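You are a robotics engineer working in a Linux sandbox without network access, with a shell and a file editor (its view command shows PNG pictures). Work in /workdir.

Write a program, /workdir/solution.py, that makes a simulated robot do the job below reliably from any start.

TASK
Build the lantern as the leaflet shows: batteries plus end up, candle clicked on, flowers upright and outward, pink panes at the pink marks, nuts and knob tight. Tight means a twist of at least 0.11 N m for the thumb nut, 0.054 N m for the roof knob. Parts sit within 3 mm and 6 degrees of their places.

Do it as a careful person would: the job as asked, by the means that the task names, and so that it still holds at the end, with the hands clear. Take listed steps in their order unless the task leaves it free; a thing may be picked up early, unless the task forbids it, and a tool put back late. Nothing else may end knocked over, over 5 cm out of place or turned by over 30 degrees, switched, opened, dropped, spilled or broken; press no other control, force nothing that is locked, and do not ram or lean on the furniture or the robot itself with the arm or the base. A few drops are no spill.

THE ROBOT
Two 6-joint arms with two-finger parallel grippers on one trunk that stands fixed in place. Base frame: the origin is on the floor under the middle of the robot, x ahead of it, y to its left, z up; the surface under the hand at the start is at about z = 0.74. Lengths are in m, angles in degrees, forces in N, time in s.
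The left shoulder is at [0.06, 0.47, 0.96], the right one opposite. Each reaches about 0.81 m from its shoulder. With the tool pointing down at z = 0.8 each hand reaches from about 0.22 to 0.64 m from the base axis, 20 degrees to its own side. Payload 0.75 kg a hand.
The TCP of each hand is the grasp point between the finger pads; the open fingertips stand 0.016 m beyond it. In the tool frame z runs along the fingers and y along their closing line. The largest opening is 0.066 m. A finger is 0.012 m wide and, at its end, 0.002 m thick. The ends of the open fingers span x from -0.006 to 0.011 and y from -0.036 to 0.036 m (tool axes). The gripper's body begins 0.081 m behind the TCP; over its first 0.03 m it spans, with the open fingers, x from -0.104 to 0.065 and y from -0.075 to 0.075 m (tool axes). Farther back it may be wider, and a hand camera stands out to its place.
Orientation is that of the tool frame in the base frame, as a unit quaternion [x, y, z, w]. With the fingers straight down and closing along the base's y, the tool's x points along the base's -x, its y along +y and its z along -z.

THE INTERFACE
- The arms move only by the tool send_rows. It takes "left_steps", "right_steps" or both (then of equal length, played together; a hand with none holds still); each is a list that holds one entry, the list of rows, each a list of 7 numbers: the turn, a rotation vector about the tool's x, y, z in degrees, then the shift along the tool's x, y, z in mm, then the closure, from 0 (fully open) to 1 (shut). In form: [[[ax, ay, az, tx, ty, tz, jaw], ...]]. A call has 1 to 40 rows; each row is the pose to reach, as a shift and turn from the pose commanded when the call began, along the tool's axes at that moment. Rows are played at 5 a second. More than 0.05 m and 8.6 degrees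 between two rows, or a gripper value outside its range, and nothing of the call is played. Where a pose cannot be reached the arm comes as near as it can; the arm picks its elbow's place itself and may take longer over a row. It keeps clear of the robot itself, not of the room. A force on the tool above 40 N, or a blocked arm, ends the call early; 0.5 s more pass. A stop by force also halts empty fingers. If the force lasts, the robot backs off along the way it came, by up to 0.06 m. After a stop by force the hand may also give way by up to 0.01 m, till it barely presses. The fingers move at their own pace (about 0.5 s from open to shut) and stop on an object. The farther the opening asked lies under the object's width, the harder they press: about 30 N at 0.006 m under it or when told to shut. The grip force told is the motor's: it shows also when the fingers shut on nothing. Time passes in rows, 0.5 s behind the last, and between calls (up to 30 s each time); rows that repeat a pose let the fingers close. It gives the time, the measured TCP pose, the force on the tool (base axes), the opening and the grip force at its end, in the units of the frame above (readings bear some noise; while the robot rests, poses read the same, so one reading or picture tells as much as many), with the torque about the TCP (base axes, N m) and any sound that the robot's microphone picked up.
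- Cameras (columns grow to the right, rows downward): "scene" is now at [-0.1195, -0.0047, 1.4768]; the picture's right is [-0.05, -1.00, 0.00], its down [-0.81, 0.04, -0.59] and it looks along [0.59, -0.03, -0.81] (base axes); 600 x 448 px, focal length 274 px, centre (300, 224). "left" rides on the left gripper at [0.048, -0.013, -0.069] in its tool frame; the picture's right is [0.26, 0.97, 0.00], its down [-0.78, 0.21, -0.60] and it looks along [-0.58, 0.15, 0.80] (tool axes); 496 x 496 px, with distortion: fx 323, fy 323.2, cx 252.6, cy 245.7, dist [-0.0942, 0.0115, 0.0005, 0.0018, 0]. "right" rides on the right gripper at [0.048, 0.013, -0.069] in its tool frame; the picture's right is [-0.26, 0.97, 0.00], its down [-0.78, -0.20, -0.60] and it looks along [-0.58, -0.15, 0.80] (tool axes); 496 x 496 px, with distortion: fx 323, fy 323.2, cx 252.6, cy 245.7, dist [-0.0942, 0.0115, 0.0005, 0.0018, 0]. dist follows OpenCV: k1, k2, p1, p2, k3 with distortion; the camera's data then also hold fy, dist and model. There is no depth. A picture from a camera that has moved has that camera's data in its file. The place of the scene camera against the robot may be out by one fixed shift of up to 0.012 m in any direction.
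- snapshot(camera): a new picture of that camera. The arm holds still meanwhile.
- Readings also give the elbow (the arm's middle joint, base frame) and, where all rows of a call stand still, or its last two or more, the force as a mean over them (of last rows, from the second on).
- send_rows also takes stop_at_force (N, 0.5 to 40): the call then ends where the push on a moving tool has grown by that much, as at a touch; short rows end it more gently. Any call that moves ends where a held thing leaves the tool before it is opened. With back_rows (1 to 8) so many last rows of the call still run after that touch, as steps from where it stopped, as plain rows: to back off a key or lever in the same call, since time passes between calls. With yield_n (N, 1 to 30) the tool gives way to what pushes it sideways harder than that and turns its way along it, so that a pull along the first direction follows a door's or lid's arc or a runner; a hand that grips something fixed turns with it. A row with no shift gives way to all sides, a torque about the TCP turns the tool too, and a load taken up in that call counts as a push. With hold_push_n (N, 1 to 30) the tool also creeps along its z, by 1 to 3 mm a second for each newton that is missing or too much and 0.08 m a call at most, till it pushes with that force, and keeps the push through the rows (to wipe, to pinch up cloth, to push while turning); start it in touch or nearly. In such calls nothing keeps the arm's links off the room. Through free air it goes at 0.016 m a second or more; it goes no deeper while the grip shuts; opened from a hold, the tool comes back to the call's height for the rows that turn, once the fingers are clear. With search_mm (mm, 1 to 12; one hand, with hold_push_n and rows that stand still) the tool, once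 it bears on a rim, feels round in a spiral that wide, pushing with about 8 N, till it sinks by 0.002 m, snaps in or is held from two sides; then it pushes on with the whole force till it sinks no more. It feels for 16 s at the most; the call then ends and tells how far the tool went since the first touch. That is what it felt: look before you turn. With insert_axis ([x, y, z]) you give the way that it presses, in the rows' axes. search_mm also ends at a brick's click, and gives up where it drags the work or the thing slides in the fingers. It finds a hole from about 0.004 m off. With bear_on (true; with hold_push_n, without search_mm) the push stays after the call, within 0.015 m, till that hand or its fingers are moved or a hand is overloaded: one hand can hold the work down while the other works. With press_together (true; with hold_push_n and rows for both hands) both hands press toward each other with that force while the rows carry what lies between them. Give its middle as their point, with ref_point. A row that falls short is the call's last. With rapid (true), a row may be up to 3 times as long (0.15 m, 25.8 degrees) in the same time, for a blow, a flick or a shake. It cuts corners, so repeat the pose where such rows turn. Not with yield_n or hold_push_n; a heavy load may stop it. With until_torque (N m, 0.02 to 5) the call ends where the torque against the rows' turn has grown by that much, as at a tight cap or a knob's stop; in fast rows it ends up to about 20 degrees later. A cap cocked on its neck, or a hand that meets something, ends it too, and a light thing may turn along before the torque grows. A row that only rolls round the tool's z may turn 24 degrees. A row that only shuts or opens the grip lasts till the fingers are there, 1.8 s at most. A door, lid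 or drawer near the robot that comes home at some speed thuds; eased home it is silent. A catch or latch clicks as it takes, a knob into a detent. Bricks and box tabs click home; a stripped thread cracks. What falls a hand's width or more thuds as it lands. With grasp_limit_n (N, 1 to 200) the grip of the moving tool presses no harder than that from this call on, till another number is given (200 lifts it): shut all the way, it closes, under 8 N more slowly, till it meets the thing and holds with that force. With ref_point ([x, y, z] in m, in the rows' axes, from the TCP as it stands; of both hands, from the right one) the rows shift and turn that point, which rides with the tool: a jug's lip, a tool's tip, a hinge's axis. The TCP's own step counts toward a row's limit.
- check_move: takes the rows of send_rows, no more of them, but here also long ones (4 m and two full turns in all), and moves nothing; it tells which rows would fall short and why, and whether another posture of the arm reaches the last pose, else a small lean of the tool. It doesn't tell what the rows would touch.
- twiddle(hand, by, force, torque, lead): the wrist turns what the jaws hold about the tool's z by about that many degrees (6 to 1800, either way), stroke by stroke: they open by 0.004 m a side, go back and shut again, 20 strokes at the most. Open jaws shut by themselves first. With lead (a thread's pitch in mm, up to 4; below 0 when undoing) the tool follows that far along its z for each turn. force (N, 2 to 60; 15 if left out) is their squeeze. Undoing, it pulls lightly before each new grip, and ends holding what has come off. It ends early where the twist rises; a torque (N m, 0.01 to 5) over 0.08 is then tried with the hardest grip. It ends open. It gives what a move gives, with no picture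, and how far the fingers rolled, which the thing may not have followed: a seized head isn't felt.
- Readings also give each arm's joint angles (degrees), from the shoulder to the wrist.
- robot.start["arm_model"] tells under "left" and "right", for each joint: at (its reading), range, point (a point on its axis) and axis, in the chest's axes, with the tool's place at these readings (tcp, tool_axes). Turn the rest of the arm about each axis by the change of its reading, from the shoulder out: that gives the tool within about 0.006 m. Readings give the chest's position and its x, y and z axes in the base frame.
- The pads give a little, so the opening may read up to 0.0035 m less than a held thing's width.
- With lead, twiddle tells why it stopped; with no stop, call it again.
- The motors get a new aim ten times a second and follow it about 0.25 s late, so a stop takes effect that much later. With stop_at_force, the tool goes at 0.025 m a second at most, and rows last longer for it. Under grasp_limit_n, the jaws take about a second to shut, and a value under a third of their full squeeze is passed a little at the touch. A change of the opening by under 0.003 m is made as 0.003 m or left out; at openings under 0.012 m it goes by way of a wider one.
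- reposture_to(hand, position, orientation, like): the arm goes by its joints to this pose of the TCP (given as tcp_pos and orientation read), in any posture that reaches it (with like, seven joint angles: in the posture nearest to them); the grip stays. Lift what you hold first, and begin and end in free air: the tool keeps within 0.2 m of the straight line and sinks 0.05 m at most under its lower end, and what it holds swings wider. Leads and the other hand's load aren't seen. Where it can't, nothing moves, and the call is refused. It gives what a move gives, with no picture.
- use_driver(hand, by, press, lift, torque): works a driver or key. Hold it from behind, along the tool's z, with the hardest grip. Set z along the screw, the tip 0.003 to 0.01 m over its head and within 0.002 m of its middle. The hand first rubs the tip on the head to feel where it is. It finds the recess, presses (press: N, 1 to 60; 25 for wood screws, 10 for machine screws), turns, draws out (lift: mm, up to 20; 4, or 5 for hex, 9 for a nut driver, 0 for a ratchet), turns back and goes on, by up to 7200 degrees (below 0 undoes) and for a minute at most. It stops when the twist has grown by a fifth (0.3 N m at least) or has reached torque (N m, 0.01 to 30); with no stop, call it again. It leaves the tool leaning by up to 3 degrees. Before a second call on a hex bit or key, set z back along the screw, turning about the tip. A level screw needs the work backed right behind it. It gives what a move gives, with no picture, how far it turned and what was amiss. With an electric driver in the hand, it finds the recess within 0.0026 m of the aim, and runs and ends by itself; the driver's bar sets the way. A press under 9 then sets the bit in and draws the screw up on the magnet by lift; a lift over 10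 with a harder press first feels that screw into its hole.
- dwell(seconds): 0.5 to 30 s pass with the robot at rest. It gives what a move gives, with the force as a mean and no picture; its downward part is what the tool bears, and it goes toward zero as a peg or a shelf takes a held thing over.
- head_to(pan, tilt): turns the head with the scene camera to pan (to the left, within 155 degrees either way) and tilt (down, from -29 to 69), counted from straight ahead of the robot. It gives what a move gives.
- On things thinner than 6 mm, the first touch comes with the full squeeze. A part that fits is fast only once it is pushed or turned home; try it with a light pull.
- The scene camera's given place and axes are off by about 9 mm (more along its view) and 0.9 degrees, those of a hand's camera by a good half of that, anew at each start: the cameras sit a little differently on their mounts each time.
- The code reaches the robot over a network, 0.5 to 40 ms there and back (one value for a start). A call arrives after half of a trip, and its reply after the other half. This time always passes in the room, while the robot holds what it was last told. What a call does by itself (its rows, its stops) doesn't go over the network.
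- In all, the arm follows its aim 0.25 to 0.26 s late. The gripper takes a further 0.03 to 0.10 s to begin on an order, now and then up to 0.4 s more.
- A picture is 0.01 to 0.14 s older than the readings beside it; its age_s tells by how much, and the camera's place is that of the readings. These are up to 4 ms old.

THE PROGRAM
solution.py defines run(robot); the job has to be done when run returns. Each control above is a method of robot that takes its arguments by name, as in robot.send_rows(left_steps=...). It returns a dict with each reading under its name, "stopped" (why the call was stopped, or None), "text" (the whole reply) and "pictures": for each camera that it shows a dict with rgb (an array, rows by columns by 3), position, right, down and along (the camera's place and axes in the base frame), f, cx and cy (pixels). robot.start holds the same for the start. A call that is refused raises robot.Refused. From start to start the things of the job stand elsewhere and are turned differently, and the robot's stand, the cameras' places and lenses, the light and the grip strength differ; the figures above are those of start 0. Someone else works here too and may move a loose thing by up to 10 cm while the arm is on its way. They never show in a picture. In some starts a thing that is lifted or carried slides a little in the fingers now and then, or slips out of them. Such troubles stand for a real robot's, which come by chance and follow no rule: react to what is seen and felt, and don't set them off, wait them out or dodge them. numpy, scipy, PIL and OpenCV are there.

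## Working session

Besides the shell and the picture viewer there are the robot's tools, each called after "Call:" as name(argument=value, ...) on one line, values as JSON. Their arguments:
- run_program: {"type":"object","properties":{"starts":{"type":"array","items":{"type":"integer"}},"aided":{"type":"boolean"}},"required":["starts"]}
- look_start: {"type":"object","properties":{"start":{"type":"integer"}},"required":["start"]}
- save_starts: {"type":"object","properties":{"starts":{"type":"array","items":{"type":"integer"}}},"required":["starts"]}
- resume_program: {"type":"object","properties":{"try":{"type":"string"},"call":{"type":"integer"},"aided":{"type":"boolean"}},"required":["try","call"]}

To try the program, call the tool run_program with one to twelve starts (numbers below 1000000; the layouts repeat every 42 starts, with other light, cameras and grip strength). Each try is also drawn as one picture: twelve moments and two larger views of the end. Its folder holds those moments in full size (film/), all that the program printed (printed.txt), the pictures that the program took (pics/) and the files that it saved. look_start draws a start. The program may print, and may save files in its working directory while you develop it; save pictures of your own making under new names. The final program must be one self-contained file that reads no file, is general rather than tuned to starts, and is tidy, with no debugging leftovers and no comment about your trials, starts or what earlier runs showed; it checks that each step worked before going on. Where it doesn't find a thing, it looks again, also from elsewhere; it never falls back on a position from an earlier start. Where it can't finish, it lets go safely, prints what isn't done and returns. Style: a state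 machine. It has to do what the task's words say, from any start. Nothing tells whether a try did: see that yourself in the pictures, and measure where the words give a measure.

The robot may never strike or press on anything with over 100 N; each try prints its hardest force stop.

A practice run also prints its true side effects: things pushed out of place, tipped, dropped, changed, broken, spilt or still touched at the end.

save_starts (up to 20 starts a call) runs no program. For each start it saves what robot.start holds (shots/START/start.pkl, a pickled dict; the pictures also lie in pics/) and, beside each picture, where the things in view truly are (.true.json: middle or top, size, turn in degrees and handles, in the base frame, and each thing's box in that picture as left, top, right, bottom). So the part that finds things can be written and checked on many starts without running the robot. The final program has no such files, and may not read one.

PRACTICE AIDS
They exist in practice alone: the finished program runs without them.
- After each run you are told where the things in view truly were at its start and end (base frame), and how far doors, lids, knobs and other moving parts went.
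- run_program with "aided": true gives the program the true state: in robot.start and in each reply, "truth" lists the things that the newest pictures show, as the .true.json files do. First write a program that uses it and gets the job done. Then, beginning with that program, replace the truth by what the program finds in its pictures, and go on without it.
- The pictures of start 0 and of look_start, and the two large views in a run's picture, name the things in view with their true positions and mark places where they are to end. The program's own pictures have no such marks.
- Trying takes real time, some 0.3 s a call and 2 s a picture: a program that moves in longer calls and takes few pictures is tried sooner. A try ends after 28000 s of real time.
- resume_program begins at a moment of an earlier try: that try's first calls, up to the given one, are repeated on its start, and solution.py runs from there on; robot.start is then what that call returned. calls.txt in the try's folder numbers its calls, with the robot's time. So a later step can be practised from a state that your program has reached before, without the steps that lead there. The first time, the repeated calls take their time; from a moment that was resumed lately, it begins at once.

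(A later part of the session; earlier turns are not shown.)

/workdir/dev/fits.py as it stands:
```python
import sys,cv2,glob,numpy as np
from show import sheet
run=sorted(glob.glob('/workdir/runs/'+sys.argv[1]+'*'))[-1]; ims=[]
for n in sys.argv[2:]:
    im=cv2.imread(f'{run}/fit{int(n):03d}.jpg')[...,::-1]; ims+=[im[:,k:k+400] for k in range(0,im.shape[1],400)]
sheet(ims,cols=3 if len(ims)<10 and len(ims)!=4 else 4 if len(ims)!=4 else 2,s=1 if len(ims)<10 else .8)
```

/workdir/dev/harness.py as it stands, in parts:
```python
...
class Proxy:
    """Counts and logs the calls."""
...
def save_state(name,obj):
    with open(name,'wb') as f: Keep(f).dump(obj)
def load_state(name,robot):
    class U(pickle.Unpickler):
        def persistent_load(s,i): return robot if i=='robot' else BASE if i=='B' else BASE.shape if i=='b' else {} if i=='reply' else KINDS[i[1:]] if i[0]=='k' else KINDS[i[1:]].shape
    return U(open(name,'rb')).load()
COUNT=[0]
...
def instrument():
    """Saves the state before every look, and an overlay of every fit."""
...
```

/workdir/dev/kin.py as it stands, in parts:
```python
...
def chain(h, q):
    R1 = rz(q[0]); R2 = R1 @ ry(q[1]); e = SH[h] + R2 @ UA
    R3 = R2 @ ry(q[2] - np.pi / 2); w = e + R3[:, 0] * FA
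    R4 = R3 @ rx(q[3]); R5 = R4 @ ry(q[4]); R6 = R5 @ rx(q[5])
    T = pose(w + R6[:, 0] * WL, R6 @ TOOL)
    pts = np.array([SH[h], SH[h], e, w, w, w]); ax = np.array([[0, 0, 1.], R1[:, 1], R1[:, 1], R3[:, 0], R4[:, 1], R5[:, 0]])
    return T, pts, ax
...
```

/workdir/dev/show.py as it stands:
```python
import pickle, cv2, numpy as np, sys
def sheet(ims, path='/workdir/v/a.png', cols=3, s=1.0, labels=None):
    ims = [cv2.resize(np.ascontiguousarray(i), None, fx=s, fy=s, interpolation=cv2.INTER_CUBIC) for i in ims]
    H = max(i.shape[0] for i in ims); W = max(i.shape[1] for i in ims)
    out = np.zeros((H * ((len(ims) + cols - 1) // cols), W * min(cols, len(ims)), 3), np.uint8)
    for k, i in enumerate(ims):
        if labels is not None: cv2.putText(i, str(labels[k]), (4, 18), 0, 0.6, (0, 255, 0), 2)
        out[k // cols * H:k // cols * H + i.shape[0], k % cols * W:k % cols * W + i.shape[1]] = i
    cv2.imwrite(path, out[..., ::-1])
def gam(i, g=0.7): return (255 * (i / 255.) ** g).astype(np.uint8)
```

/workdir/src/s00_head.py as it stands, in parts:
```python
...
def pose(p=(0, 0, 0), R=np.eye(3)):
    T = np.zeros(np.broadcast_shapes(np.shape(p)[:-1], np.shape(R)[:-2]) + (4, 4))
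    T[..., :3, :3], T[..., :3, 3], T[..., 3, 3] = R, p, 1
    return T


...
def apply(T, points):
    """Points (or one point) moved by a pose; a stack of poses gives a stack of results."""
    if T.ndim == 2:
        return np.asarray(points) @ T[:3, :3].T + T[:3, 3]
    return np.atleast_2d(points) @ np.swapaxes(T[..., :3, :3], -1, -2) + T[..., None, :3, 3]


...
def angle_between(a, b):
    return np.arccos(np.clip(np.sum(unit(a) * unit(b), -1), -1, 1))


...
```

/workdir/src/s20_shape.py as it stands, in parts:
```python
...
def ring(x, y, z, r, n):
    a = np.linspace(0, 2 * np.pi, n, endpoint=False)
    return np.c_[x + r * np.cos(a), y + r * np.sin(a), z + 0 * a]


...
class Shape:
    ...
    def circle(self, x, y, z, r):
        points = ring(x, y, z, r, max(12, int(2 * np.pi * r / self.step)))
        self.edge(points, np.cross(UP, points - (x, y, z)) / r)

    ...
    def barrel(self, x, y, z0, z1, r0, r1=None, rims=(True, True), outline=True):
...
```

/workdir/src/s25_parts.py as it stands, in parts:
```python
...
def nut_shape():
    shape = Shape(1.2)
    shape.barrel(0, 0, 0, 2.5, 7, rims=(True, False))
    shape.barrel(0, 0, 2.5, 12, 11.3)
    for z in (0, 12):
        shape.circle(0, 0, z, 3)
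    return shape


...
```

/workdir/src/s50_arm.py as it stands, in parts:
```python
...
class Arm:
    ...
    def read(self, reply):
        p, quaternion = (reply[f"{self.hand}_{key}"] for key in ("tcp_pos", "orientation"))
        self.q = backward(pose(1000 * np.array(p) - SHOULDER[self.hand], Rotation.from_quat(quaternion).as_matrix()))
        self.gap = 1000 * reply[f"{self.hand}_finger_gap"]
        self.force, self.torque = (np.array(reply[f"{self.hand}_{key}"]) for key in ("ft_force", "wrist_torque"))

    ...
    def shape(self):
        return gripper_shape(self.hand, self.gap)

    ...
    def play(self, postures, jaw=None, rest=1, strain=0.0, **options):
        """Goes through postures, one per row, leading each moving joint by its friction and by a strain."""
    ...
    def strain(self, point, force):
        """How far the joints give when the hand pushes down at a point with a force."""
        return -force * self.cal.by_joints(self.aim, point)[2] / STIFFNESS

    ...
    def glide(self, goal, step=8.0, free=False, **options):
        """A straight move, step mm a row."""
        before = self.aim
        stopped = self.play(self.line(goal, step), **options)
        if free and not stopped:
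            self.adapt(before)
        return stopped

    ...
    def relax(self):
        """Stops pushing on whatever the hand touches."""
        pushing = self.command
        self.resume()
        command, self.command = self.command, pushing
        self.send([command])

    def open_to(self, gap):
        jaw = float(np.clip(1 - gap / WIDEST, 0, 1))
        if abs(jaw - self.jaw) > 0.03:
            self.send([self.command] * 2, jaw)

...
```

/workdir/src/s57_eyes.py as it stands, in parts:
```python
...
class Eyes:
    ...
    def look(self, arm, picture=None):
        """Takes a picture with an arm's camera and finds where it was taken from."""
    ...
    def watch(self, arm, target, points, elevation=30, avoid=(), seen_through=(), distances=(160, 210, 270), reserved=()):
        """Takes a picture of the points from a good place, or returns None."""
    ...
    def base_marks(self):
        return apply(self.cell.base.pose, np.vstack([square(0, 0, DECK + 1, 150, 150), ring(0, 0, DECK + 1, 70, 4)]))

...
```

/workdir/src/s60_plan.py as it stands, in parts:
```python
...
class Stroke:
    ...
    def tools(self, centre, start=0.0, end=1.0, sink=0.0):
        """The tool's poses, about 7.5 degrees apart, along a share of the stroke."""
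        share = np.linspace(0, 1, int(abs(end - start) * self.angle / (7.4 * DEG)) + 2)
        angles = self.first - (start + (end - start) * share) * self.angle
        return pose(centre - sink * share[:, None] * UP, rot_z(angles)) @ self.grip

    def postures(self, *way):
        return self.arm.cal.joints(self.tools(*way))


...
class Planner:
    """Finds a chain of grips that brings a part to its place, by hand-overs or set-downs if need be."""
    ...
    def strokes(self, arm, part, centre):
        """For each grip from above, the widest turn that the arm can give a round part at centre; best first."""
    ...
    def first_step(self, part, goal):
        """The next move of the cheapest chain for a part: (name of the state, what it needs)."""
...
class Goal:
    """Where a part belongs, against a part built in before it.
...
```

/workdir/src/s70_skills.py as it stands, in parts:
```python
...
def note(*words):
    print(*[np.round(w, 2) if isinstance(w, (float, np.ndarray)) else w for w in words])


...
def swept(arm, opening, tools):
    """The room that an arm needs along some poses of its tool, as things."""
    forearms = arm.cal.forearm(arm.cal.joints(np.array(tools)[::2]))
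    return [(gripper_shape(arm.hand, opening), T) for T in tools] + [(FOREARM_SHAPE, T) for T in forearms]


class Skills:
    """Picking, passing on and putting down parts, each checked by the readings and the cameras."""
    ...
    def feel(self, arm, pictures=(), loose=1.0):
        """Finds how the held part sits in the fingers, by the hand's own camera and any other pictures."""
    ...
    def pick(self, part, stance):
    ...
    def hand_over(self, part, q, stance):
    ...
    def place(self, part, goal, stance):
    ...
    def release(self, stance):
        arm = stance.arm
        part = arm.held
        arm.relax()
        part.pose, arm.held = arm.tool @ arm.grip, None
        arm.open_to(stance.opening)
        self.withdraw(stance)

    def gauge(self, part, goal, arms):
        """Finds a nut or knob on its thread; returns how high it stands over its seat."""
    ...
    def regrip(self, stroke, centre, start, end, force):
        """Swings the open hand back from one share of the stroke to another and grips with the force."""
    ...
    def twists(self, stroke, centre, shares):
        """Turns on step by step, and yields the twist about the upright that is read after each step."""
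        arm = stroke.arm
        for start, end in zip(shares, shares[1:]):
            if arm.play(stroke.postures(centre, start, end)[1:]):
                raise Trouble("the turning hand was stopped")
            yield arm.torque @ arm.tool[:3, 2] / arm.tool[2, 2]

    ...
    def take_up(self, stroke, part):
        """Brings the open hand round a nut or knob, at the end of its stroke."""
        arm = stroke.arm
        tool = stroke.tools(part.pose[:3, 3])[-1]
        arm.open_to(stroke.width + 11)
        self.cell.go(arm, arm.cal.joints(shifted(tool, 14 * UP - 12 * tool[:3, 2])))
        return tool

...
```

View /workdir/v/a.png

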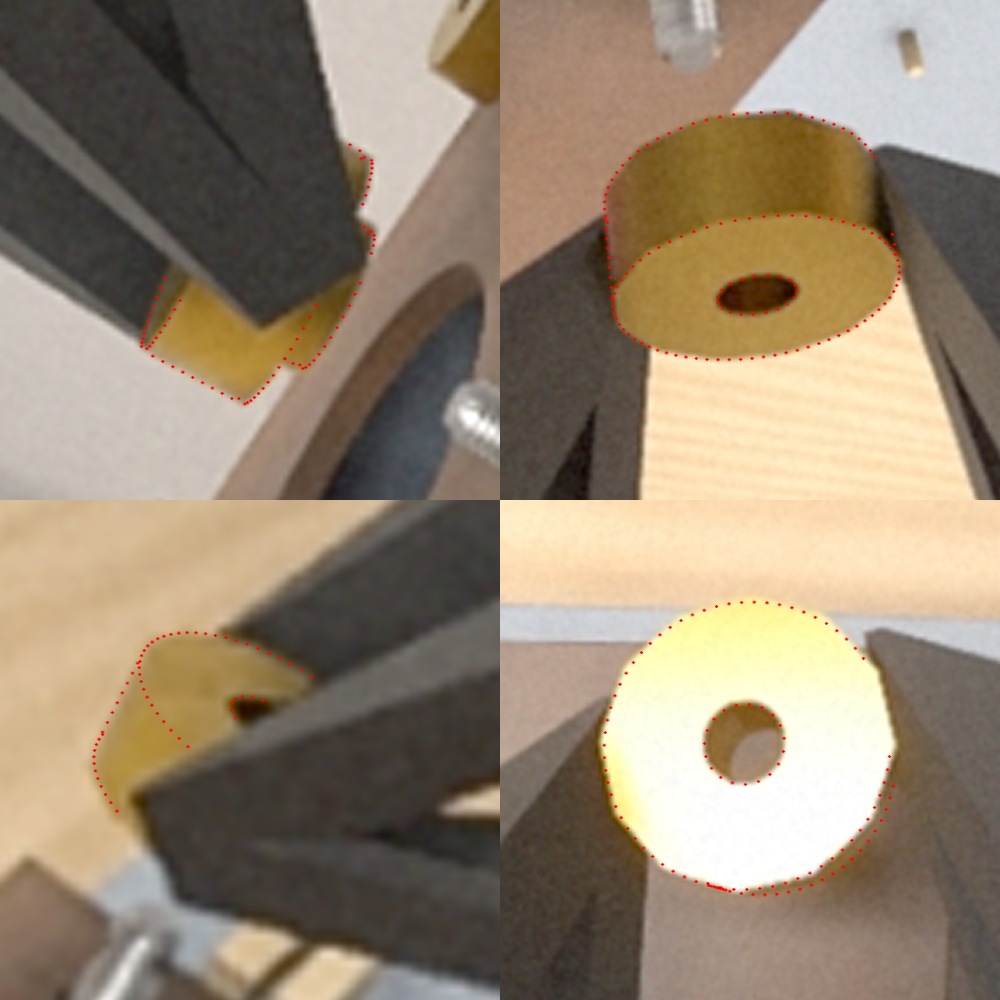

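```bash
cd /workdir; python3 - <<'E'
s=open('src/s25_parts.py').read()
s=s.replace('''    shape.barrel(0, 0, 0, 2.5, 7, rims=(True, False))
    shape.barrel(0, 0, 2.5, 12, 11.3)
    for z in (0, 12):
        shape.circle(0, 0, z, 3)''','''    shape.barrel(0, 0, 0, 3, 6.4, rims=(True, False))
    shape.barrel(0, 0, 3, 12, 11.3)
    for z in (0, 12):
        shape.circle(0, 0, z, 3.15)''')
open('src/s25_parts.py','w').write(s)
E
grep -n "^battery " runs/0*_start4/printed.txt | tail -12; for r in 018 019 020 021; do ls runs/${r}_start4 | grep look | head -40 | tr '\n' ' '; echo; done
```

```text
runs/013_start4/printed.txt:7:battery holder pick call 16 fit 0 2.88
runs/013_start4/printed.txt:12:battery holder place call 26 fit 2 2.44
runs/013_start4/printed.txt:19:battery pick call 40 fit 4 0.54
runs/013_start4/printed.txt:24:battery place call 50 fit 6 0.68
runs/013_start4/printed.txt:31:battery pick call 69 fit 8 4.39
runs/013_start4/printed.txt:36:battery place call 82 fit 10 1.27
runs/016_start4/printed.txt:7:battery holder pick call 16 fit 0 2.95
runs/016_start4/printed.txt:12:battery holder place call 25 fit 2 2.45
runs/016_start4/printed.txt:19:battery pick call 39 fit 4 0.63
runs/016_start4/printed.txt:24:battery place call 47 fit 6 0.64
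runs/016_start4/printed.txt:31:battery pick call 60 fit 8 4.21
runs/016_start4/printed.txt:36:battery place call 69 fit 10 1.25

look0113l.pkl look0120l.pkl look0124l.pkl look0133r.pkl look0134l.pkl look0137l.pkl look0142l.pkl look0146r.pkl look0147l.pkl look0154l.pkl look0155r.pkl look0160l.pkl look0161r.pkl look0170l.pkl look0171r.pkl look0175l.pkl look0180l.pkl look0184r.pkl look0185l.pkl look0194r.pkl look0195l.pkl look0199l.pkl look0209l.pkl look0212r.pkl look0213l.pkl look0224r.pkl look0225l.pkl look0228r.pkl look0234r.pkl look0239l.pkl look0240r.pkl 
```

```bash
cd /workdir/dev; ls ../runs/016_start4 | head -50 | tr '\n' ' '; python3 fits.py 016 4 5 6 7 8 9
```

```text
calls.txt ck109.pkl ck16.pkl ck39.pkl ck60.pkl ck84.pkl film film.png fit000.jpg fit001.jpg fit002.jpg fit003.jpg fit004.jpg fit005.jpg fit006.jpg fit007.jpg fit008.jpg fit009.jpg fit010.jpg fit011.jpg fit012.jpg fit013.jpg fit014.jpg fit015.jpg fit016.jpg fit017.jpg log.pkl pics printed.txt solution.py 
```

View /workdir/v/a.png

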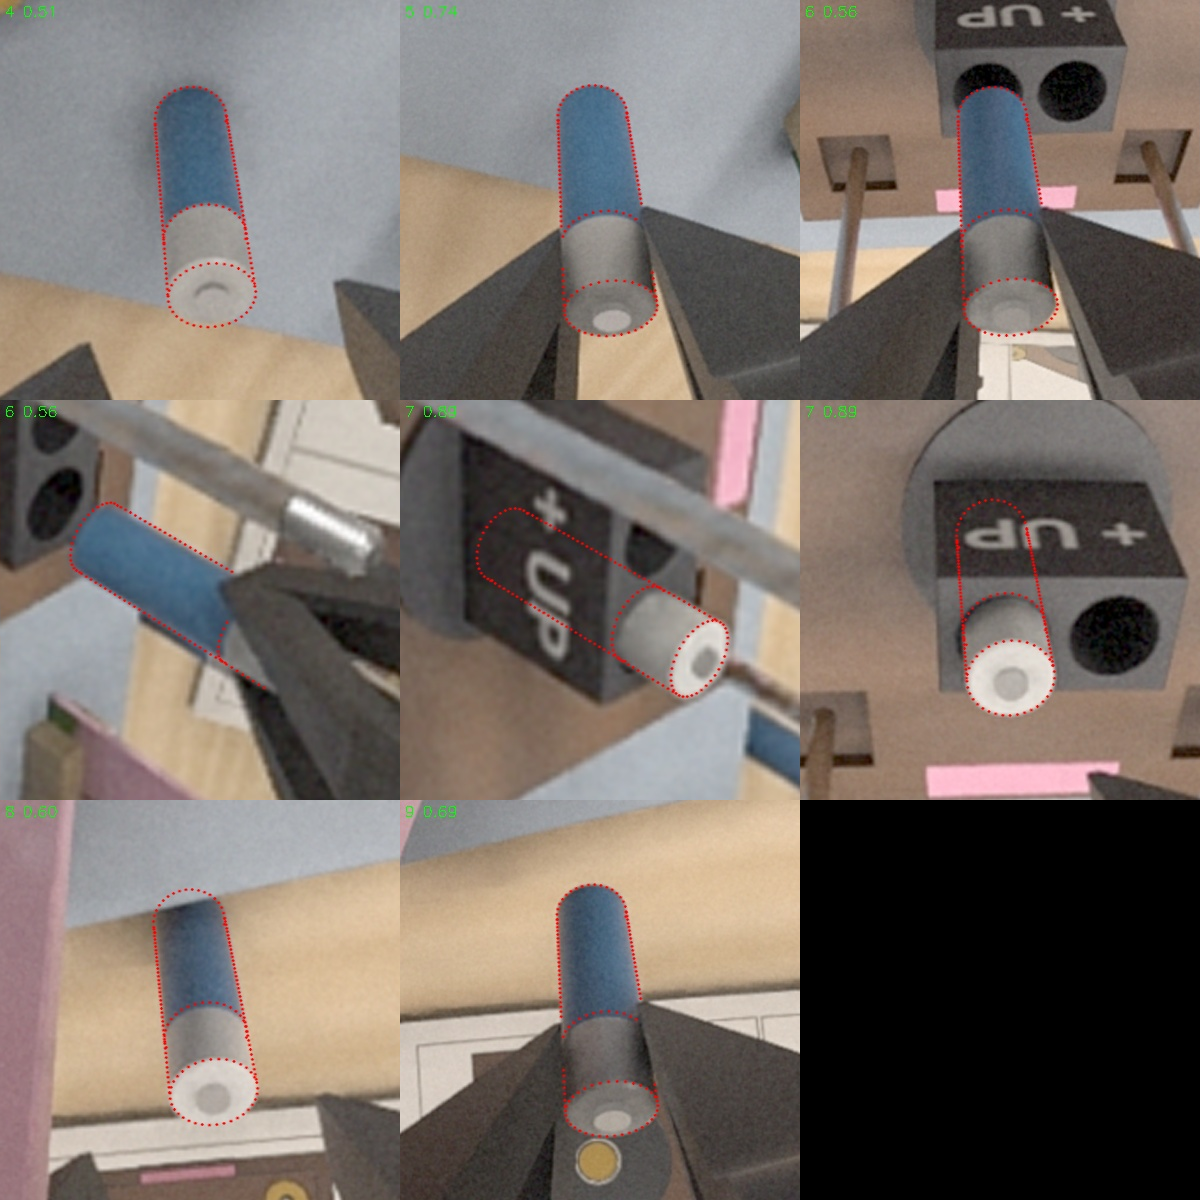

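```bash
cd /workdir; cat > solution.py <<'E'
import sys; sys.path.insert(0, '/workdir/dev')
from harness import *
def run(robot):
    robot=Proxy(robot,1345); instrument()
    cell,eyes,J,kit=load_state(f'/workdir/runs/030_start4/ck1345.pkl',robot)
    pl=Planner(cell); sk=Skills(cell,eyes,pl)
    part=[p for p in cell.parts if p.kind is KNOB][0]; roof=[p for p in cell.parts if p.kind is ROOF][0]
    goal=Goal(KNOB,roof,pose((0,0,45.6)),8.4,4.5,11)
    def tr(): note('   truth',[(t['name'][-4:],t['centre'],t['yaw'],t['tilt']) for t in robot.truth if 'roof' in t['name']])
    while not part.built:
        state,x=pl.first_step(part,goal); note(state,'call',robot.n,'fit',COUNT[0],pl.chain[0])
        if state=='pick': sk.pick(part,x)
        elif state=='hand_over': sk.hand_over(part,*x)
        else:
            try: sk.place(part,goal,x)
            except Trouble as e: print(e)
            sk.feel(x.arm,[eyes.look(x.arm.partner)]); tr()
            sk.release(x); part.built=True
    note('height',sk.gauge(part,goal,cell.arms)); tr()
    save_state(f'ck{robot.n}.pkl',(cell,eyes,J,kit))
    for arm in cell.arms:
        for s in pl.strokes(arm,part,goal.pose[:3,3])[:3]: note(arm.hand,s.first/DEG,s.angle/DEG,angle_between(s.grip[:3, 2], -UP) / DEG)
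    stroke = min((s for arm in cell.arms for s in pl.strokes(arm, part, goal.pose[:3, 3])[:1]), key=lambda s: s.cost)
    arm, centre = stroke.arm, part.pose[:3, 3]
    tool = sk.take_up(stroke, part)
    marks = np.vstack([apply(part.pose, ring(0, 0, 6, 11, 8)), eyes.base_marks()])
    side = eyes.watch(arm.partner, centre - 30 * UP, marks, 15, seen_through=[part], reserved=swept(arm, 40, stroke.tools(centre)[::2]))
    note('height',sk.gauge(part,goal,cell.arms)); tr()
    arm.glide(stroke.tools(part.pose[:3, 3])[-1], 3.0, free=True)
    for k in range(14):
        sk.regrip(stroke, part.pose[:3, 3], 1, 0, 12)
        arm.play(stroke.postures(part.pose[:3, 3] + 0.5 * UP, 0, 1, 1.5))
        if k%2:
            arm.open_to(stroke.width + 11)
            note('height',sk.gauge(part,goal,cell.arms)); tr()
    save_state(f'ck{robot.n}.pkl',(cell,eyes,J,kit))
E
```

```text
(no output)
```

Call:
resume_program(try="030_start4", call=1345, aided=true)

```text
start 4: the program ran to its end; ended at 2709 s after 159 calls; force stops 0; side effects: none; picture: runs/032_start4/film.png
truly, at the start (base frame, m): battery holder middle [0.405, -0.15, 0.774], turned -90.0 degrees; battery middle [0.605, -0.13, 0.765], turned 124.0 degrees; battery middle [0.415, -0.339, 0.776], turned -174.0 degrees; corner post middle [0.545, 0.15, 0.811], turned -90.0 degrees; corner post middle [0.545, 0.21, 0.811], turned -90.0 degrees; corner post middle [0.545, 0.27, 0.811], turned -90.0 degrees; corner post middle [0.545, 0.33, 0.811], turned -90.0 degrees; pink flower pane middle [0.553, -0.18, 0.807], turned -90.0 degrees; blue flower pane middle [0.553, -0.31, 0.807], turned -90.0 degrees; pink flower pane middle [0.483, -0.18, 0.807], turned -90.0 degrees; blue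 flower pane middle [0.483, -0.31, 0.807], turned -90.0 degrees; top frame middle [0.39, 0.3, 0.768], turned -90.0 degrees; lantern roof middle [0.312, 0.159, 0.778], turned -95.0 degrees; candle middle [0.405, -0.245, 0.793], turned 90.0 degrees; thumb nut middle [0.326, -0.091, 0.757], turned -140.0 degrees; thumb nut middle [0.261, -0.213, 0.746], turned 106.0 degrees
truly, at the end (base frame, m): corner post middle [0.544, -0.052, 0.827], turned 92.0 degrees; corner post middle [0.44, 0.045, 0.827], turned -90.0 degrees; corner post middle [0.444, -0.056, 0.827], turned -87.0 degrees; pink flower pane middle [0.441, -0.005, 0.829], turned -87.0 degrees; blue flower pane middle [0.494, -0.054, 0.829], turned 2.0 degrees; top frame middle [0.492, -0.003, 0.89], turned 2.0 degrees; lantern roof middle [0.492, -0.004, 0.914], turned -103.0 degrees; thumb nut middle [0.444, -0.055, 0.899], turned -65.0 degrees; thumb nut middle [0.54, 0.048, 0.899], turned -53.0 degrees; thumb nut middle [0.544, -0.051, 0.899], turned 165.0 degrees; thumb nut middle [0.44, 0.045, 0.899], turned 31.0 degrees; roof knob middle [0.492, -0.004, 0.945], turned 98.0 degrees; lantern base middle [0.492, -0.003, 0.828], turned -88.0 degrees; lantern work board middle [0.436, 0.0, 0.754], turned -90.0 degrees; lantern leaflet middle [0.769, -0.006, 0.873], turned -98.0 degrees
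[{False: None, True: None}, {False: np.float64(0.77), True: np.float64(0.78)}] [12.7  -3.87  2.43]
  hover miss [ 0.7  -0.26  1.5 ] [ 0.66 -0.67  0.  ]
  entered [ 0.45 -0.63 -0.92]
  entered [ 0.73  0.32 -1.5 ]
  entered [-0.79 -0.81 -1.32]
  in hand 0.55 [-0.21  0.03 -0.04  0.19 -1.23 -0.32] [{False: None, True: None}, {False: np.float64(0.76), True: np.float64(0.78)}] [12.84 -3.88  2.44]
  hover miss [ 0.13 -0.1  -2.62] [0. 0. 0.]
  entered [ 0.85 -0.08 -0.94]
  entered [-0.68 -0.89 -1.18]
  entered [ 0.3   0.96 -1.  ]
  in hand 0.54 [ 0.19  0.04 -0.2  -0.02 -0.76  0.05] [{False: None, True: None}, {False: np.float64(0.76), True: np.float64(0.79)}] [12.61 -3.69  2.42]
  hover miss [ 0.4  -0.23 -0.84] [0. 0. 0.]
  entered [ 0.52 -0.57 -1.05]
  entered [ 1.23  0.77 -1.15]
  entered [-1.24 -0.92 -1.09]
  in hand 0.55 [ 0.15 -0.04 -0.23 -0.14 -0.11  0.23] [{False: None, True: None}, {False: np.float64(0.77), True: np.float64(0.79)}] [12.66 -3.65  2.41]
  hover miss [-0.01  0.53 -2.29] [-0.38  1.1   0.  ]
  entered [ 0.07  0.53 -1.1 ]
  entered [-0.83 -0.28 -1.3 ]
  entered [ 0.82  1.48 -0.76]
the roof knob does not go in
  in hand 0.57 [-0.25 -0.06 -0.03  0.03  0.42 -0.06] [{False: None, True: None}, {False: np.float64(0.77), True: np.float64(0.79)}] [12.62 -3.76  2.39]
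   truth [('roof', [0.492, -0.003, 0.92], -3.0, 1), ('knob', [0.493, -0.003, 0.954], 14.0, 1)]
height 8.41
   truth [('roof', [0.492, -0.003, 0.914], -3.0, 0), ('knob', [0.492, -0.003, 0.948], 14.0, 0)]
left 360.0 97.5 40.0
left 367.5 45.0 50.0
left 367.5 45.0 50.0
right 97.5 97.5 40.0
right 397.5 45.0 50.0
right 397.5 45.0 50.0
height 7.57
   truth [('roof', [0.492, -0.003, 0.914], -3.0, 0), ('knob', [0.492, -0.003, 0.948], 14.0, 0)]
height 7.11
   truth [('roof', [0.492, -0.002, 0.914], -25.0, 0), ('knob', [0.492, -0.002, 0.948], -178.0, 0)]
height 6.54
   truth [('roof', [0.492, -0.003, 0.914], -40.0, 0), ('knob', [0.492, -0.003, 0.947], -13.0, 0)]
height 6.03
   truth [('roof', [0.492, -0.002, 0.914], -51.0, 0), ('knob', [0.492, -0.002, 0.947], 156.0, 0)]
height 5.64
   truth [('roof', [0.492, -0.002, 0.914], -65.0, 0), ('knob', [0.492, -0.002, 0.946], -35.0, 0)]
height 5.24
   truth [('roof', [0.492, -0.003, 0.914], -80.0, 0), ('knob', [0.492, -0.003, 0.946], 127.0, 0)]
height 4.68
   truth [('roof', [0.493, -0.003, 0.914], -92.0, 0), ('knob', [0.493, -0.003, 0.945], -65.0, 0)]
height 4.02
   truth [('roof', [0.492, -0.004, 0.914], -103.0, 0), ('knob', [0.492, -0.004, 0.945], 98.0, 0)]
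```

```bash
cd /workdir; ls runs/032_start4/ck*; cat > solution.py <<'E'
import sys; sys.path.insert(0, '/workdir/dev')
from harness import *
def run(robot):
    robot=Proxy(robot,1504); instrument()
    cell,eyes,J,kit=load_state(f'/workdir/runs/032_start4/ck1504.pkl',robot)
    pl=Planner(cell); sk=Skills(cell,eyes,pl)
    part=[p for p in cell.parts if p.kind is KNOB][0]; roof=[p for p in cell.parts if p.kind is ROOF][0]
    goal=Goal(KNOB,roof,pose((0,0,45.6)),8.4,4.5,11)
    def tr(): return [(t['name'][-4:],t['centre'][2],t['yaw'],t['tilt']) for t in robot.truth if 'roof' in t['name'] or 'frame' in t['name']]
    stroke = min((s for arm in cell.arms for s in pl.strokes(arm, part, goal.pose[:3, 3])[:1]), key=lambda s: s.cost)
    arm = stroke.arm
    for k in range(24):
        sk.regrip(stroke, part.pose[:3, 3], 1, 0, 12)
        arm.play(stroke.postures(part.pose[:3, 3] + 0.5 * UP, 0, 1, 1.5))
        if k%2:
            arm.open_to(stroke.width + 11)
            note('height',sk.gauge(part,goal,cell.arms),tr())
    save_state(f'ck{robot.n}.pkl',(cell,eyes,J,kit))
    centre=part.pose[:3,3]
    shares = 0.5 + np.arange(-5, 6) * min(0.1, 4 * DEG / stroke.angle)
    sk.regrip(stroke, centre, 1, shares[0], 0)
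    idle=list(sk.twists(stroke, centre, shares)); note('idle',np.array(idle)); idle=np.median(idle)
    for force in (0,5,10,15):
        sk.regrip(stroke, centre, shares[-1], shares[0], 200)
        for a,b in zip(shares,shares[1:]):
            arm.play(stroke.postures(centre, a,b)[1:],strain=arm.strain(centre,force))
            eyes.look(arm.partner)
            note(force,arm.torque @ arm.tool[:3, 2] / arm.tool[2, 2]-idle,arm.torque,arm.force,tr())
        arm.relax(); arm.open_to(stroke.width + 11)
        note('height',sk.gauge(part,goal,cell.arms),tr())
E
```

```text
runs/032_start4/ck1422.pkl
runs/032_start4/ck1504.pkl
```

Call:
resume_program(try="032_start4", call=1504, aided=true)

```text
start 4: the program ran to its end; ended at 3060 s after 235 calls; force stops 0; side effects: none; picture: runs/033_start4/film.png
truly, at the start (base frame, m): battery holder middle [0.405, -0.15, 0.774], turned -90.0 degrees; battery middle [0.605, -0.13, 0.765], turned 124.0 degrees; battery middle [0.415, -0.339, 0.776], turned -174.0 degrees; corner post middle [0.545, 0.15, 0.811], turned -90.0 degrees; corner post middle [0.545, 0.21, 0.811], turned -90.0 degrees; corner post middle [0.545, 0.27, 0.811], turned -90.0 degrees; corner post middle [0.545, 0.33, 0.811], turned -90.0 degrees; pink flower pane middle [0.553, -0.18, 0.807], turned -90.0 degrees; blue flower pane middle [0.553, -0.31, 0.807], turned -90.0 degrees; pink flower pane middle [0.483, -0.18, 0.807], turned -90.0 degrees; blue flower pane middle [0.483, -0.31, 0.807], turned -90.0 degrees; top frame middle [0.39, 0.3, 0.768], turned -90.0 degrees; lantern roof middle [0.312, 0.159, 0.778], turned -95.0 degrees; candle middle [0.405, -0.245, 0.793], turned 90.0 degrees; thumb nut middle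 [0.326, -0.091, 0.757], turned -140.0 degrees; thumb nut middle [0.261, -0.213, 0.746], turned 106.0 degrees
truly, at the end (base frame, m): corner post middle [0.544, -0.052, 0.827], turned 92.0 degrees; corner post middle [0.44, 0.045, 0.827], turned -90.0 degrees; corner post middle [0.444, -0.055, 0.827], turned -87.0 degrees; pink flower pane middle [0.441, -0.005, 0.829], turned -88.0 degrees; blue flower pane middle [0.494, -0.054, 0.829], turned 2.0 degrees; top frame middle [0.492, -0.003, 0.89], turned 2.0 degrees; lantern roof middle [0.491, -0.003, 0.914], turned -121.0 degrees; thumb nut middle [0.444, -0.055, 0.899], turned -65.0 degrees; thumb nut middle [0.54, 0.048, 0.899], turned -53.0 degrees; thumb nut middle [0.544, -0.052, 0.899], turned 165.0 degrees; thumb nut middle [0.44, 0.045, 0.899], turned 31.0 degrees; roof knob middle [0.491, -0.003, 0.942], turned -106.0 degrees; lantern base middle [0.492, -0.003, 0.828], turned -88.0 degrees; lantern work board middle [0.436, 0.0, 0.754], turned -90.0 degrees; lantern leaflet middle [0.769, -0.006, 0.873], turned -98.0 degrees
ame', 0.89, 2.0, 0), ('roof', 0.914, -63.0, 0), ('knob', 0.942, -49.0, 0)]
10 0.07 [ 0.24 -0.03  0.17] [ 4.  -5.3 11. ] [('rame', 0.89, 2.0, 0), ('roof', 0.914, -67.0, 0), ('knob', 0.942, -52.0, 0)]
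10 0.12 [ 0.14 -0.06  0.17] [ 4.2 -6.1 10.9] [('rame', 0.89, 2.0, 0), ('roof', 0.914, -71.0, 0), ('knob', 0.942, -56.0, 0)]
10 0.11 [-0.02 -0.18  0.15] [ 2.3 -2.9  9.4] [('rame', 0.89, 2.0, 0), ('roof', 0.914, -75.0, 0), ('knob', 0.942, -60.0, 0)]
10 0.12 [-0.08 -0.22  0.16] [-6.9  6.3 15. ] [('rame', 0.89, 2.0, 0), ('roof', 0.914, -79.0, 0), ('knob', 0.942, -64.0, 0)]
10 0.17 [-0.09 -0.21  0.21] [-3.9  4.5 13.2] [('rame', 0.89, 2.0, 0), ('roof', 0.914, -82.0, 0), ('knob', 0.942, -68.0, 0)]
10 0.16 [-0.15 -0.24  0.21] [-4.7  3.6 12.1] [('rame', 0.89, 2.0, 0), ('roof', 0.914, -86.0, 0), ('knob', 0.942, -72.0, 0)]
10 0.17 [-0.15 -0.24  0.23] [-3.4  2.7 12.4] [('rame', 0.89, 2.0, 0), ('roof', 0.914, -90.0, 0), ('knob', 0.942, -75.0, 0)]
10 0.16 [-0.07 -0.24  0.26] [-3.1  2.6 12.2] [('rame', 0.89, 2.0, 0), ('roof', 0.914, -94.0, 0), ('knob', 0.942, -79.0, 0)]
height 1.31 [('rame', 0.89, 2.0, 0), ('roof', 0.914, -94.0, 0), ('knob', 0.942, -80.0, 0)]
15 -0.08 [ 0.16 -0.16  0.04] [ 7.5 -9.4 15.9] [('rame', 0.89, 2.0, 0), ('roof', 0.914, -94.0, 0), ('knob', 0.942, -80.0, 0)]
15 0.07 [ 0.17 -0.12  0.18] [ 6.8 -9.5 15.4] [('rame', 0.89, 2.0, 0), ('roof', 0.914, -95.0, 0), ('knob', 0.942, -81.0, 0)]
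15 0.16 [ 0.16 -0.1   0.25] [ 7.3 -9.  15.1] [('rame', 0.89, 2.0, 0), ('roof', 0.914, -96.0, 0), ('knob', 0.942, -82.0, 0)]
15 0.13 [ 0.16 -0.07  0.2 ] [ 6.5 -8.6 15.2] [('rame', 0.89, 2.0, 0), ('roof', 0.914, -100.0, 0), ('knob', 0.942, -85.0, 0)]
15 0.15 [-0.03 -0.25  0.22] [ 5.3 -6.3 12.5] [('rame', 0.89, 2.0, 0), ('roof', 0.914, -103.0, 0), ('knob', 0.942, -89.0, 0)]
15 0.19 [-0.14 -0.22  0.2 ] [-5.1  5.  16.3] [('rame', 0.89, 2.0, 0), ('roof', 0.914, -107.0, 0), ('knob', 0.942, -92.0, 0)]
15 0.15 [-0.03 -0.29  0.27] [-5.   4.7 15.4] [('rame', 0.89, 2.0, 0), ('roof', 0.914, -109.0, 0), ('knob', 0.942, -95.0, 0)]
15 0.13 [-0.05 -0.34  0.29] [-5.5  4.5 16.6] [('rame', 0.89, 2.0, 0), ('roof', 0.914, -113.0, 0), ('knob', 0.942, -99.0, 0)]
15 0.17 [-0.01 -0.37  0.37] [-3.9  2.7 15.8] [('rame', 0.89, 2.0, 0), ('roof', 0.914, -117.0, 0), ('knob', 0.942, -102.0, 0)]
15 0.23 [-0.05 -0.3   0.38] [-4.   2.1 16. ] [('rame', 0.89, 2.0, 0), ('roof', 0.914, -120.0, 0), ('knob', 0.942, -106.0, 0)]
height 1.2 [('rame', 0.89, 2.0, 0), ('roof', 0.914, -121.0, 0), ('knob', 0.942, -106.0, 0)]
```

```bash
cd /workdir; head -40 runs/033_start4/printed.txt; ls runs/033_start4/ck*; cd dev; python3 fits.py 033 0 11 15
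```

```text
height 3.4 [('rame', 0.89, 2.0, 0), ('roof', 0.914, -113.0, 0), ('knob', 0.944, -91.0, 0)]
height 2.85 [('rame', 0.89, 2.0, 0), ('roof', 0.914, -126.0, 0), ('knob', 0.944, 71.0, 0)]
height 2.2 [('rame', 0.89, 2.0, 0), ('roof', 0.914, -136.0, 0), ('knob', 0.943, -115.0, 0)]
height 1.93 [('rame', 0.89, 2.0, 0), ('roof', 0.914, -150.0, 0), ('knob', 0.943, 51.0, 0)]
height 1.38 [('rame', 0.89, 2.0, 0), ('roof', 0.914, -178.0, 0), ('knob', 0.942, -144.0, 0)]
height 1.27 [('rame', 0.89, 2.0, 0), ('roof', 0.914, 9.0, 0), ('knob', 0.942, 37.0, 0)]
height 1.44 [('rame', 0.89, 2.0, 0), ('roof', 0.914, -171.0, 0), ('knob', 0.942, -142.0, 0)]
height 1.4 [('rame', 0.89, 2.0, 0), ('roof', 0.914, 11.0, 0), ('knob', 0.942, 37.0, 0)]
height 1.48 [('rame', 0.89, 2.0, 0), ('roof', 0.914, -164.0, 0), ('knob', 0.942, -142.0, 0)]
height 1.42 [('rame', 0.89, 2.0, 0), ('roof', 0.914, 15.0, 0), ('knob', 0.942, 37.0, 0)]
height 1.46 [('rame', 0.89, 2.0, 0), ('roof', 0.914, -164.0, 0), ('knob', 0.942, -142.0, 0)]
height 1.56 [('rame', 0.89, 2.0, 0), ('roof', 0.914, 15.0, 0), ('knob', 0.942, 37.0, 0)]
idle [-0.06 -0.06 -0.1  -0.04 -0.05 -0.08 -0.07 -0.   -0.07 -0.11]
0 -0.09 [ 0.22 -0.1   0.05] [ 5.8 -7.3  1. ] [('rame', 0.89, 2.0, 0), ('roof', 0.914, 11.0, 0), ('knob', 0.942, 33.0, 0)]
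0 0.04 [ 0.1  -0.04  0.06] [ 4.5 -7.1  0.1] [('rame', 0.89, 2.0, 0), ('roof', 0.914, 8.0, 0), ('knob', 0.942, 29.0, 0)]
0 0.05 [0.17 0.09 0.05] [ 7.5 -9.6  1.1] [('rame', 0.89, 2.0, 0), ('roof', 0.914, 4.0, 0), ('knob', 0.942, 25.0, 0)]
0 -0.02 [ 0.19 -0.03  0.05] [ 4.7 -7.1  1.1] [('rame', 0.89, 2.0, 0), ('roof', 0.914, -1.0, 0), ('knob', 0.942, 21.0, 0)]
0 0.01 [0.21 0.04 0.04] [ 7.1 -8.   0.5] [('rame', 0.89, 2.0, 0), ('roof', 0.914, -4.0, 0), ('knob', 0.942, 18.0, 0)]
0 0.02 [-0.11 -0.26  0.07] [-5.2  5.3 -0.3] [('rame', 0.89, 2.0, 0), ('roof', 0.915, -8.0, 0), ('knob', 0.942, 13.0, 0)]
0 -0.02 [ 0.05 -0.21  0.09] [-7.4  5.4  0.6] [('rame', 0.89, 2.0, 0), ('roof', 0.915, -12.0, 0), ('knob', 0.942, 9.0, 0)]
0 -0.0 [-0.1  -0.19  0.03] [-7.1  6.1  0.8] [('rame', 0.89, 2.0, 0), ('roof', 0.914, -16.0, 0), ('knob', 0.942, 6.0, 0)]
0 -0.04 [-0.06 -0.25  0.06] [-6.5  6.   0.7] [('rame', 0.89, 2.0, 0), ('roof', 0.914, -20.0, 0), ('knob', 0.942, 2.0, 0)]
0 0.04 [-0.02 -0.19  0.12] [-7.1  6.2  0.2] [('rame', 0.89, 2.0, 0), ('roof', 0.914, -24.0, 0), ('knob', 0.942, -2.0, 0)]
height 1.38 [('rame', 0.89, 2.0, 0), ('roof', 0.914, -24.0, 0), ('knob', 0.942, -2.0, 0)]
5 -0.06 [ 0.23 -0.05  0.06] [ 5.4 -7.8  6.4] [('rame', 0.89, 2.0, 0), ('roof', 0.914, -28.0, 0), ('knob', 0.942, -6.0, 0)]
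5 -0.01 [ 0.22 -0.11  0.13] [ 5.  -6.9  6. ] [('rame', 0.89, 2.0, 0), ('roof', 0.914, -30.0, 0), ('knob', 0.942, -10.0, 0)]
5 0.03 [ 0.13 -0.12  0.11] [ 5.3 -6.7  3.2] [('rame', 0.89, 2.0, 0), ('roof', 0.914, -31.0, 0), ('knob', 0.942, -14.0, 0)]
5 0.07 [0.22 0.01 0.13] [ 6.9 -8.   5.7] [('rame', 0.89, 2.0, 0), ('roof', 0.914, -32.0, 0), ('knob', 0.942, -18.0, 0)]
5 0.06 [0.18 0.03 0.08] [ 7.2 -7.6  6.5] [('rame', 0.89, 2.0, 0), ('roof', 0.914, -36.0, 0), ('knob', 0.942, -22.0, 0)]
5 -0.02 [-0.05 -0.28  0.08] [-6.2  6.6  6.3] [('rame', 0.89, 2.0, 0), ('roof', 0.914, -40.0, 0), ('knob', 0.942, -26.0, 0)]
5 0.13 [-0.08 -0.19  0.16] [-5.6  5.3  5.9] [('rame', 0.89, 2.0, 0), ('roof', 0.914, -44.0, 0), ('knob', 0.942, -29.0, 0)]
5 0.02 [-0.1  -0.25  0.1 ] [-5.2  4.3  6.5] [('rame', 0.89, 2.0, 0), ('roof', 0.914, -48.0, 0), ('knob', 0.942, -34.0, 0)]
5 0.06 [-0.12 -0.26  0.15] [-5.8  4.6  5.6] [('rame', 0.89, 2.0, 0), ('roof', 0.914, -52.0, 0), ('knob', 0.942, -37.0, 0)]
5 0.08 [-0.11 -0.22  0.15] [-6.   5.8  6.5] [('rame', 0.89, 2.0, 0), ('roof', 0.914, -55.0, 0), ('knob', 0.942, -41.0, 0)]
height 1.39 [('rame', 0.89, 2.0, 0), ('roof', 0.914, -56.0, 0), ('knob', 0.942, -41.0, 0)]
10 -0.01 [ 0.17 -0.07  0.08] [ 6.2 -6.7 10.6] [('rame', 0.89, 2.0, 0), ('roof', 0.914, -59.0, 0), ('knob', 0.942, -45.0, 0)]
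10 0.15 [ 0.19 -0.02  0.22] [ 3.6 -5.4 11. ] [('rame', 0.89, 2.0, 0), ('roof', 0.914, -63.0, 0), ('knob', 0.942, -49.0, 0)]
10 0.07 [ 0.24 -0.03  0.17] [ 4.  -5.3 11. ] [('rame', 0.89, 2.0, 0), ('roof', 0.914, -67.0, 0), ('knob', 0.942, -52.0, 0)]
10 0.12 [ 0.14 -0.06  0.17] [ 4.2 -6.1 10.9] [('rame', 0.89, 2.0, 0), ('roof', 0.914, -71.0, 0), ('knob', 0.942, -56.0, 0)]
10 0.11 [-0.02 -0.18  0.15] [ 2.3 -2.9  9.4] [('rame', 0.89, 2.0, 0), ('roof', 0.914, -75.0, 0), ('knob', 0.942, -60.0, 0)]
runs/033_start4/ck1624.pkl
```

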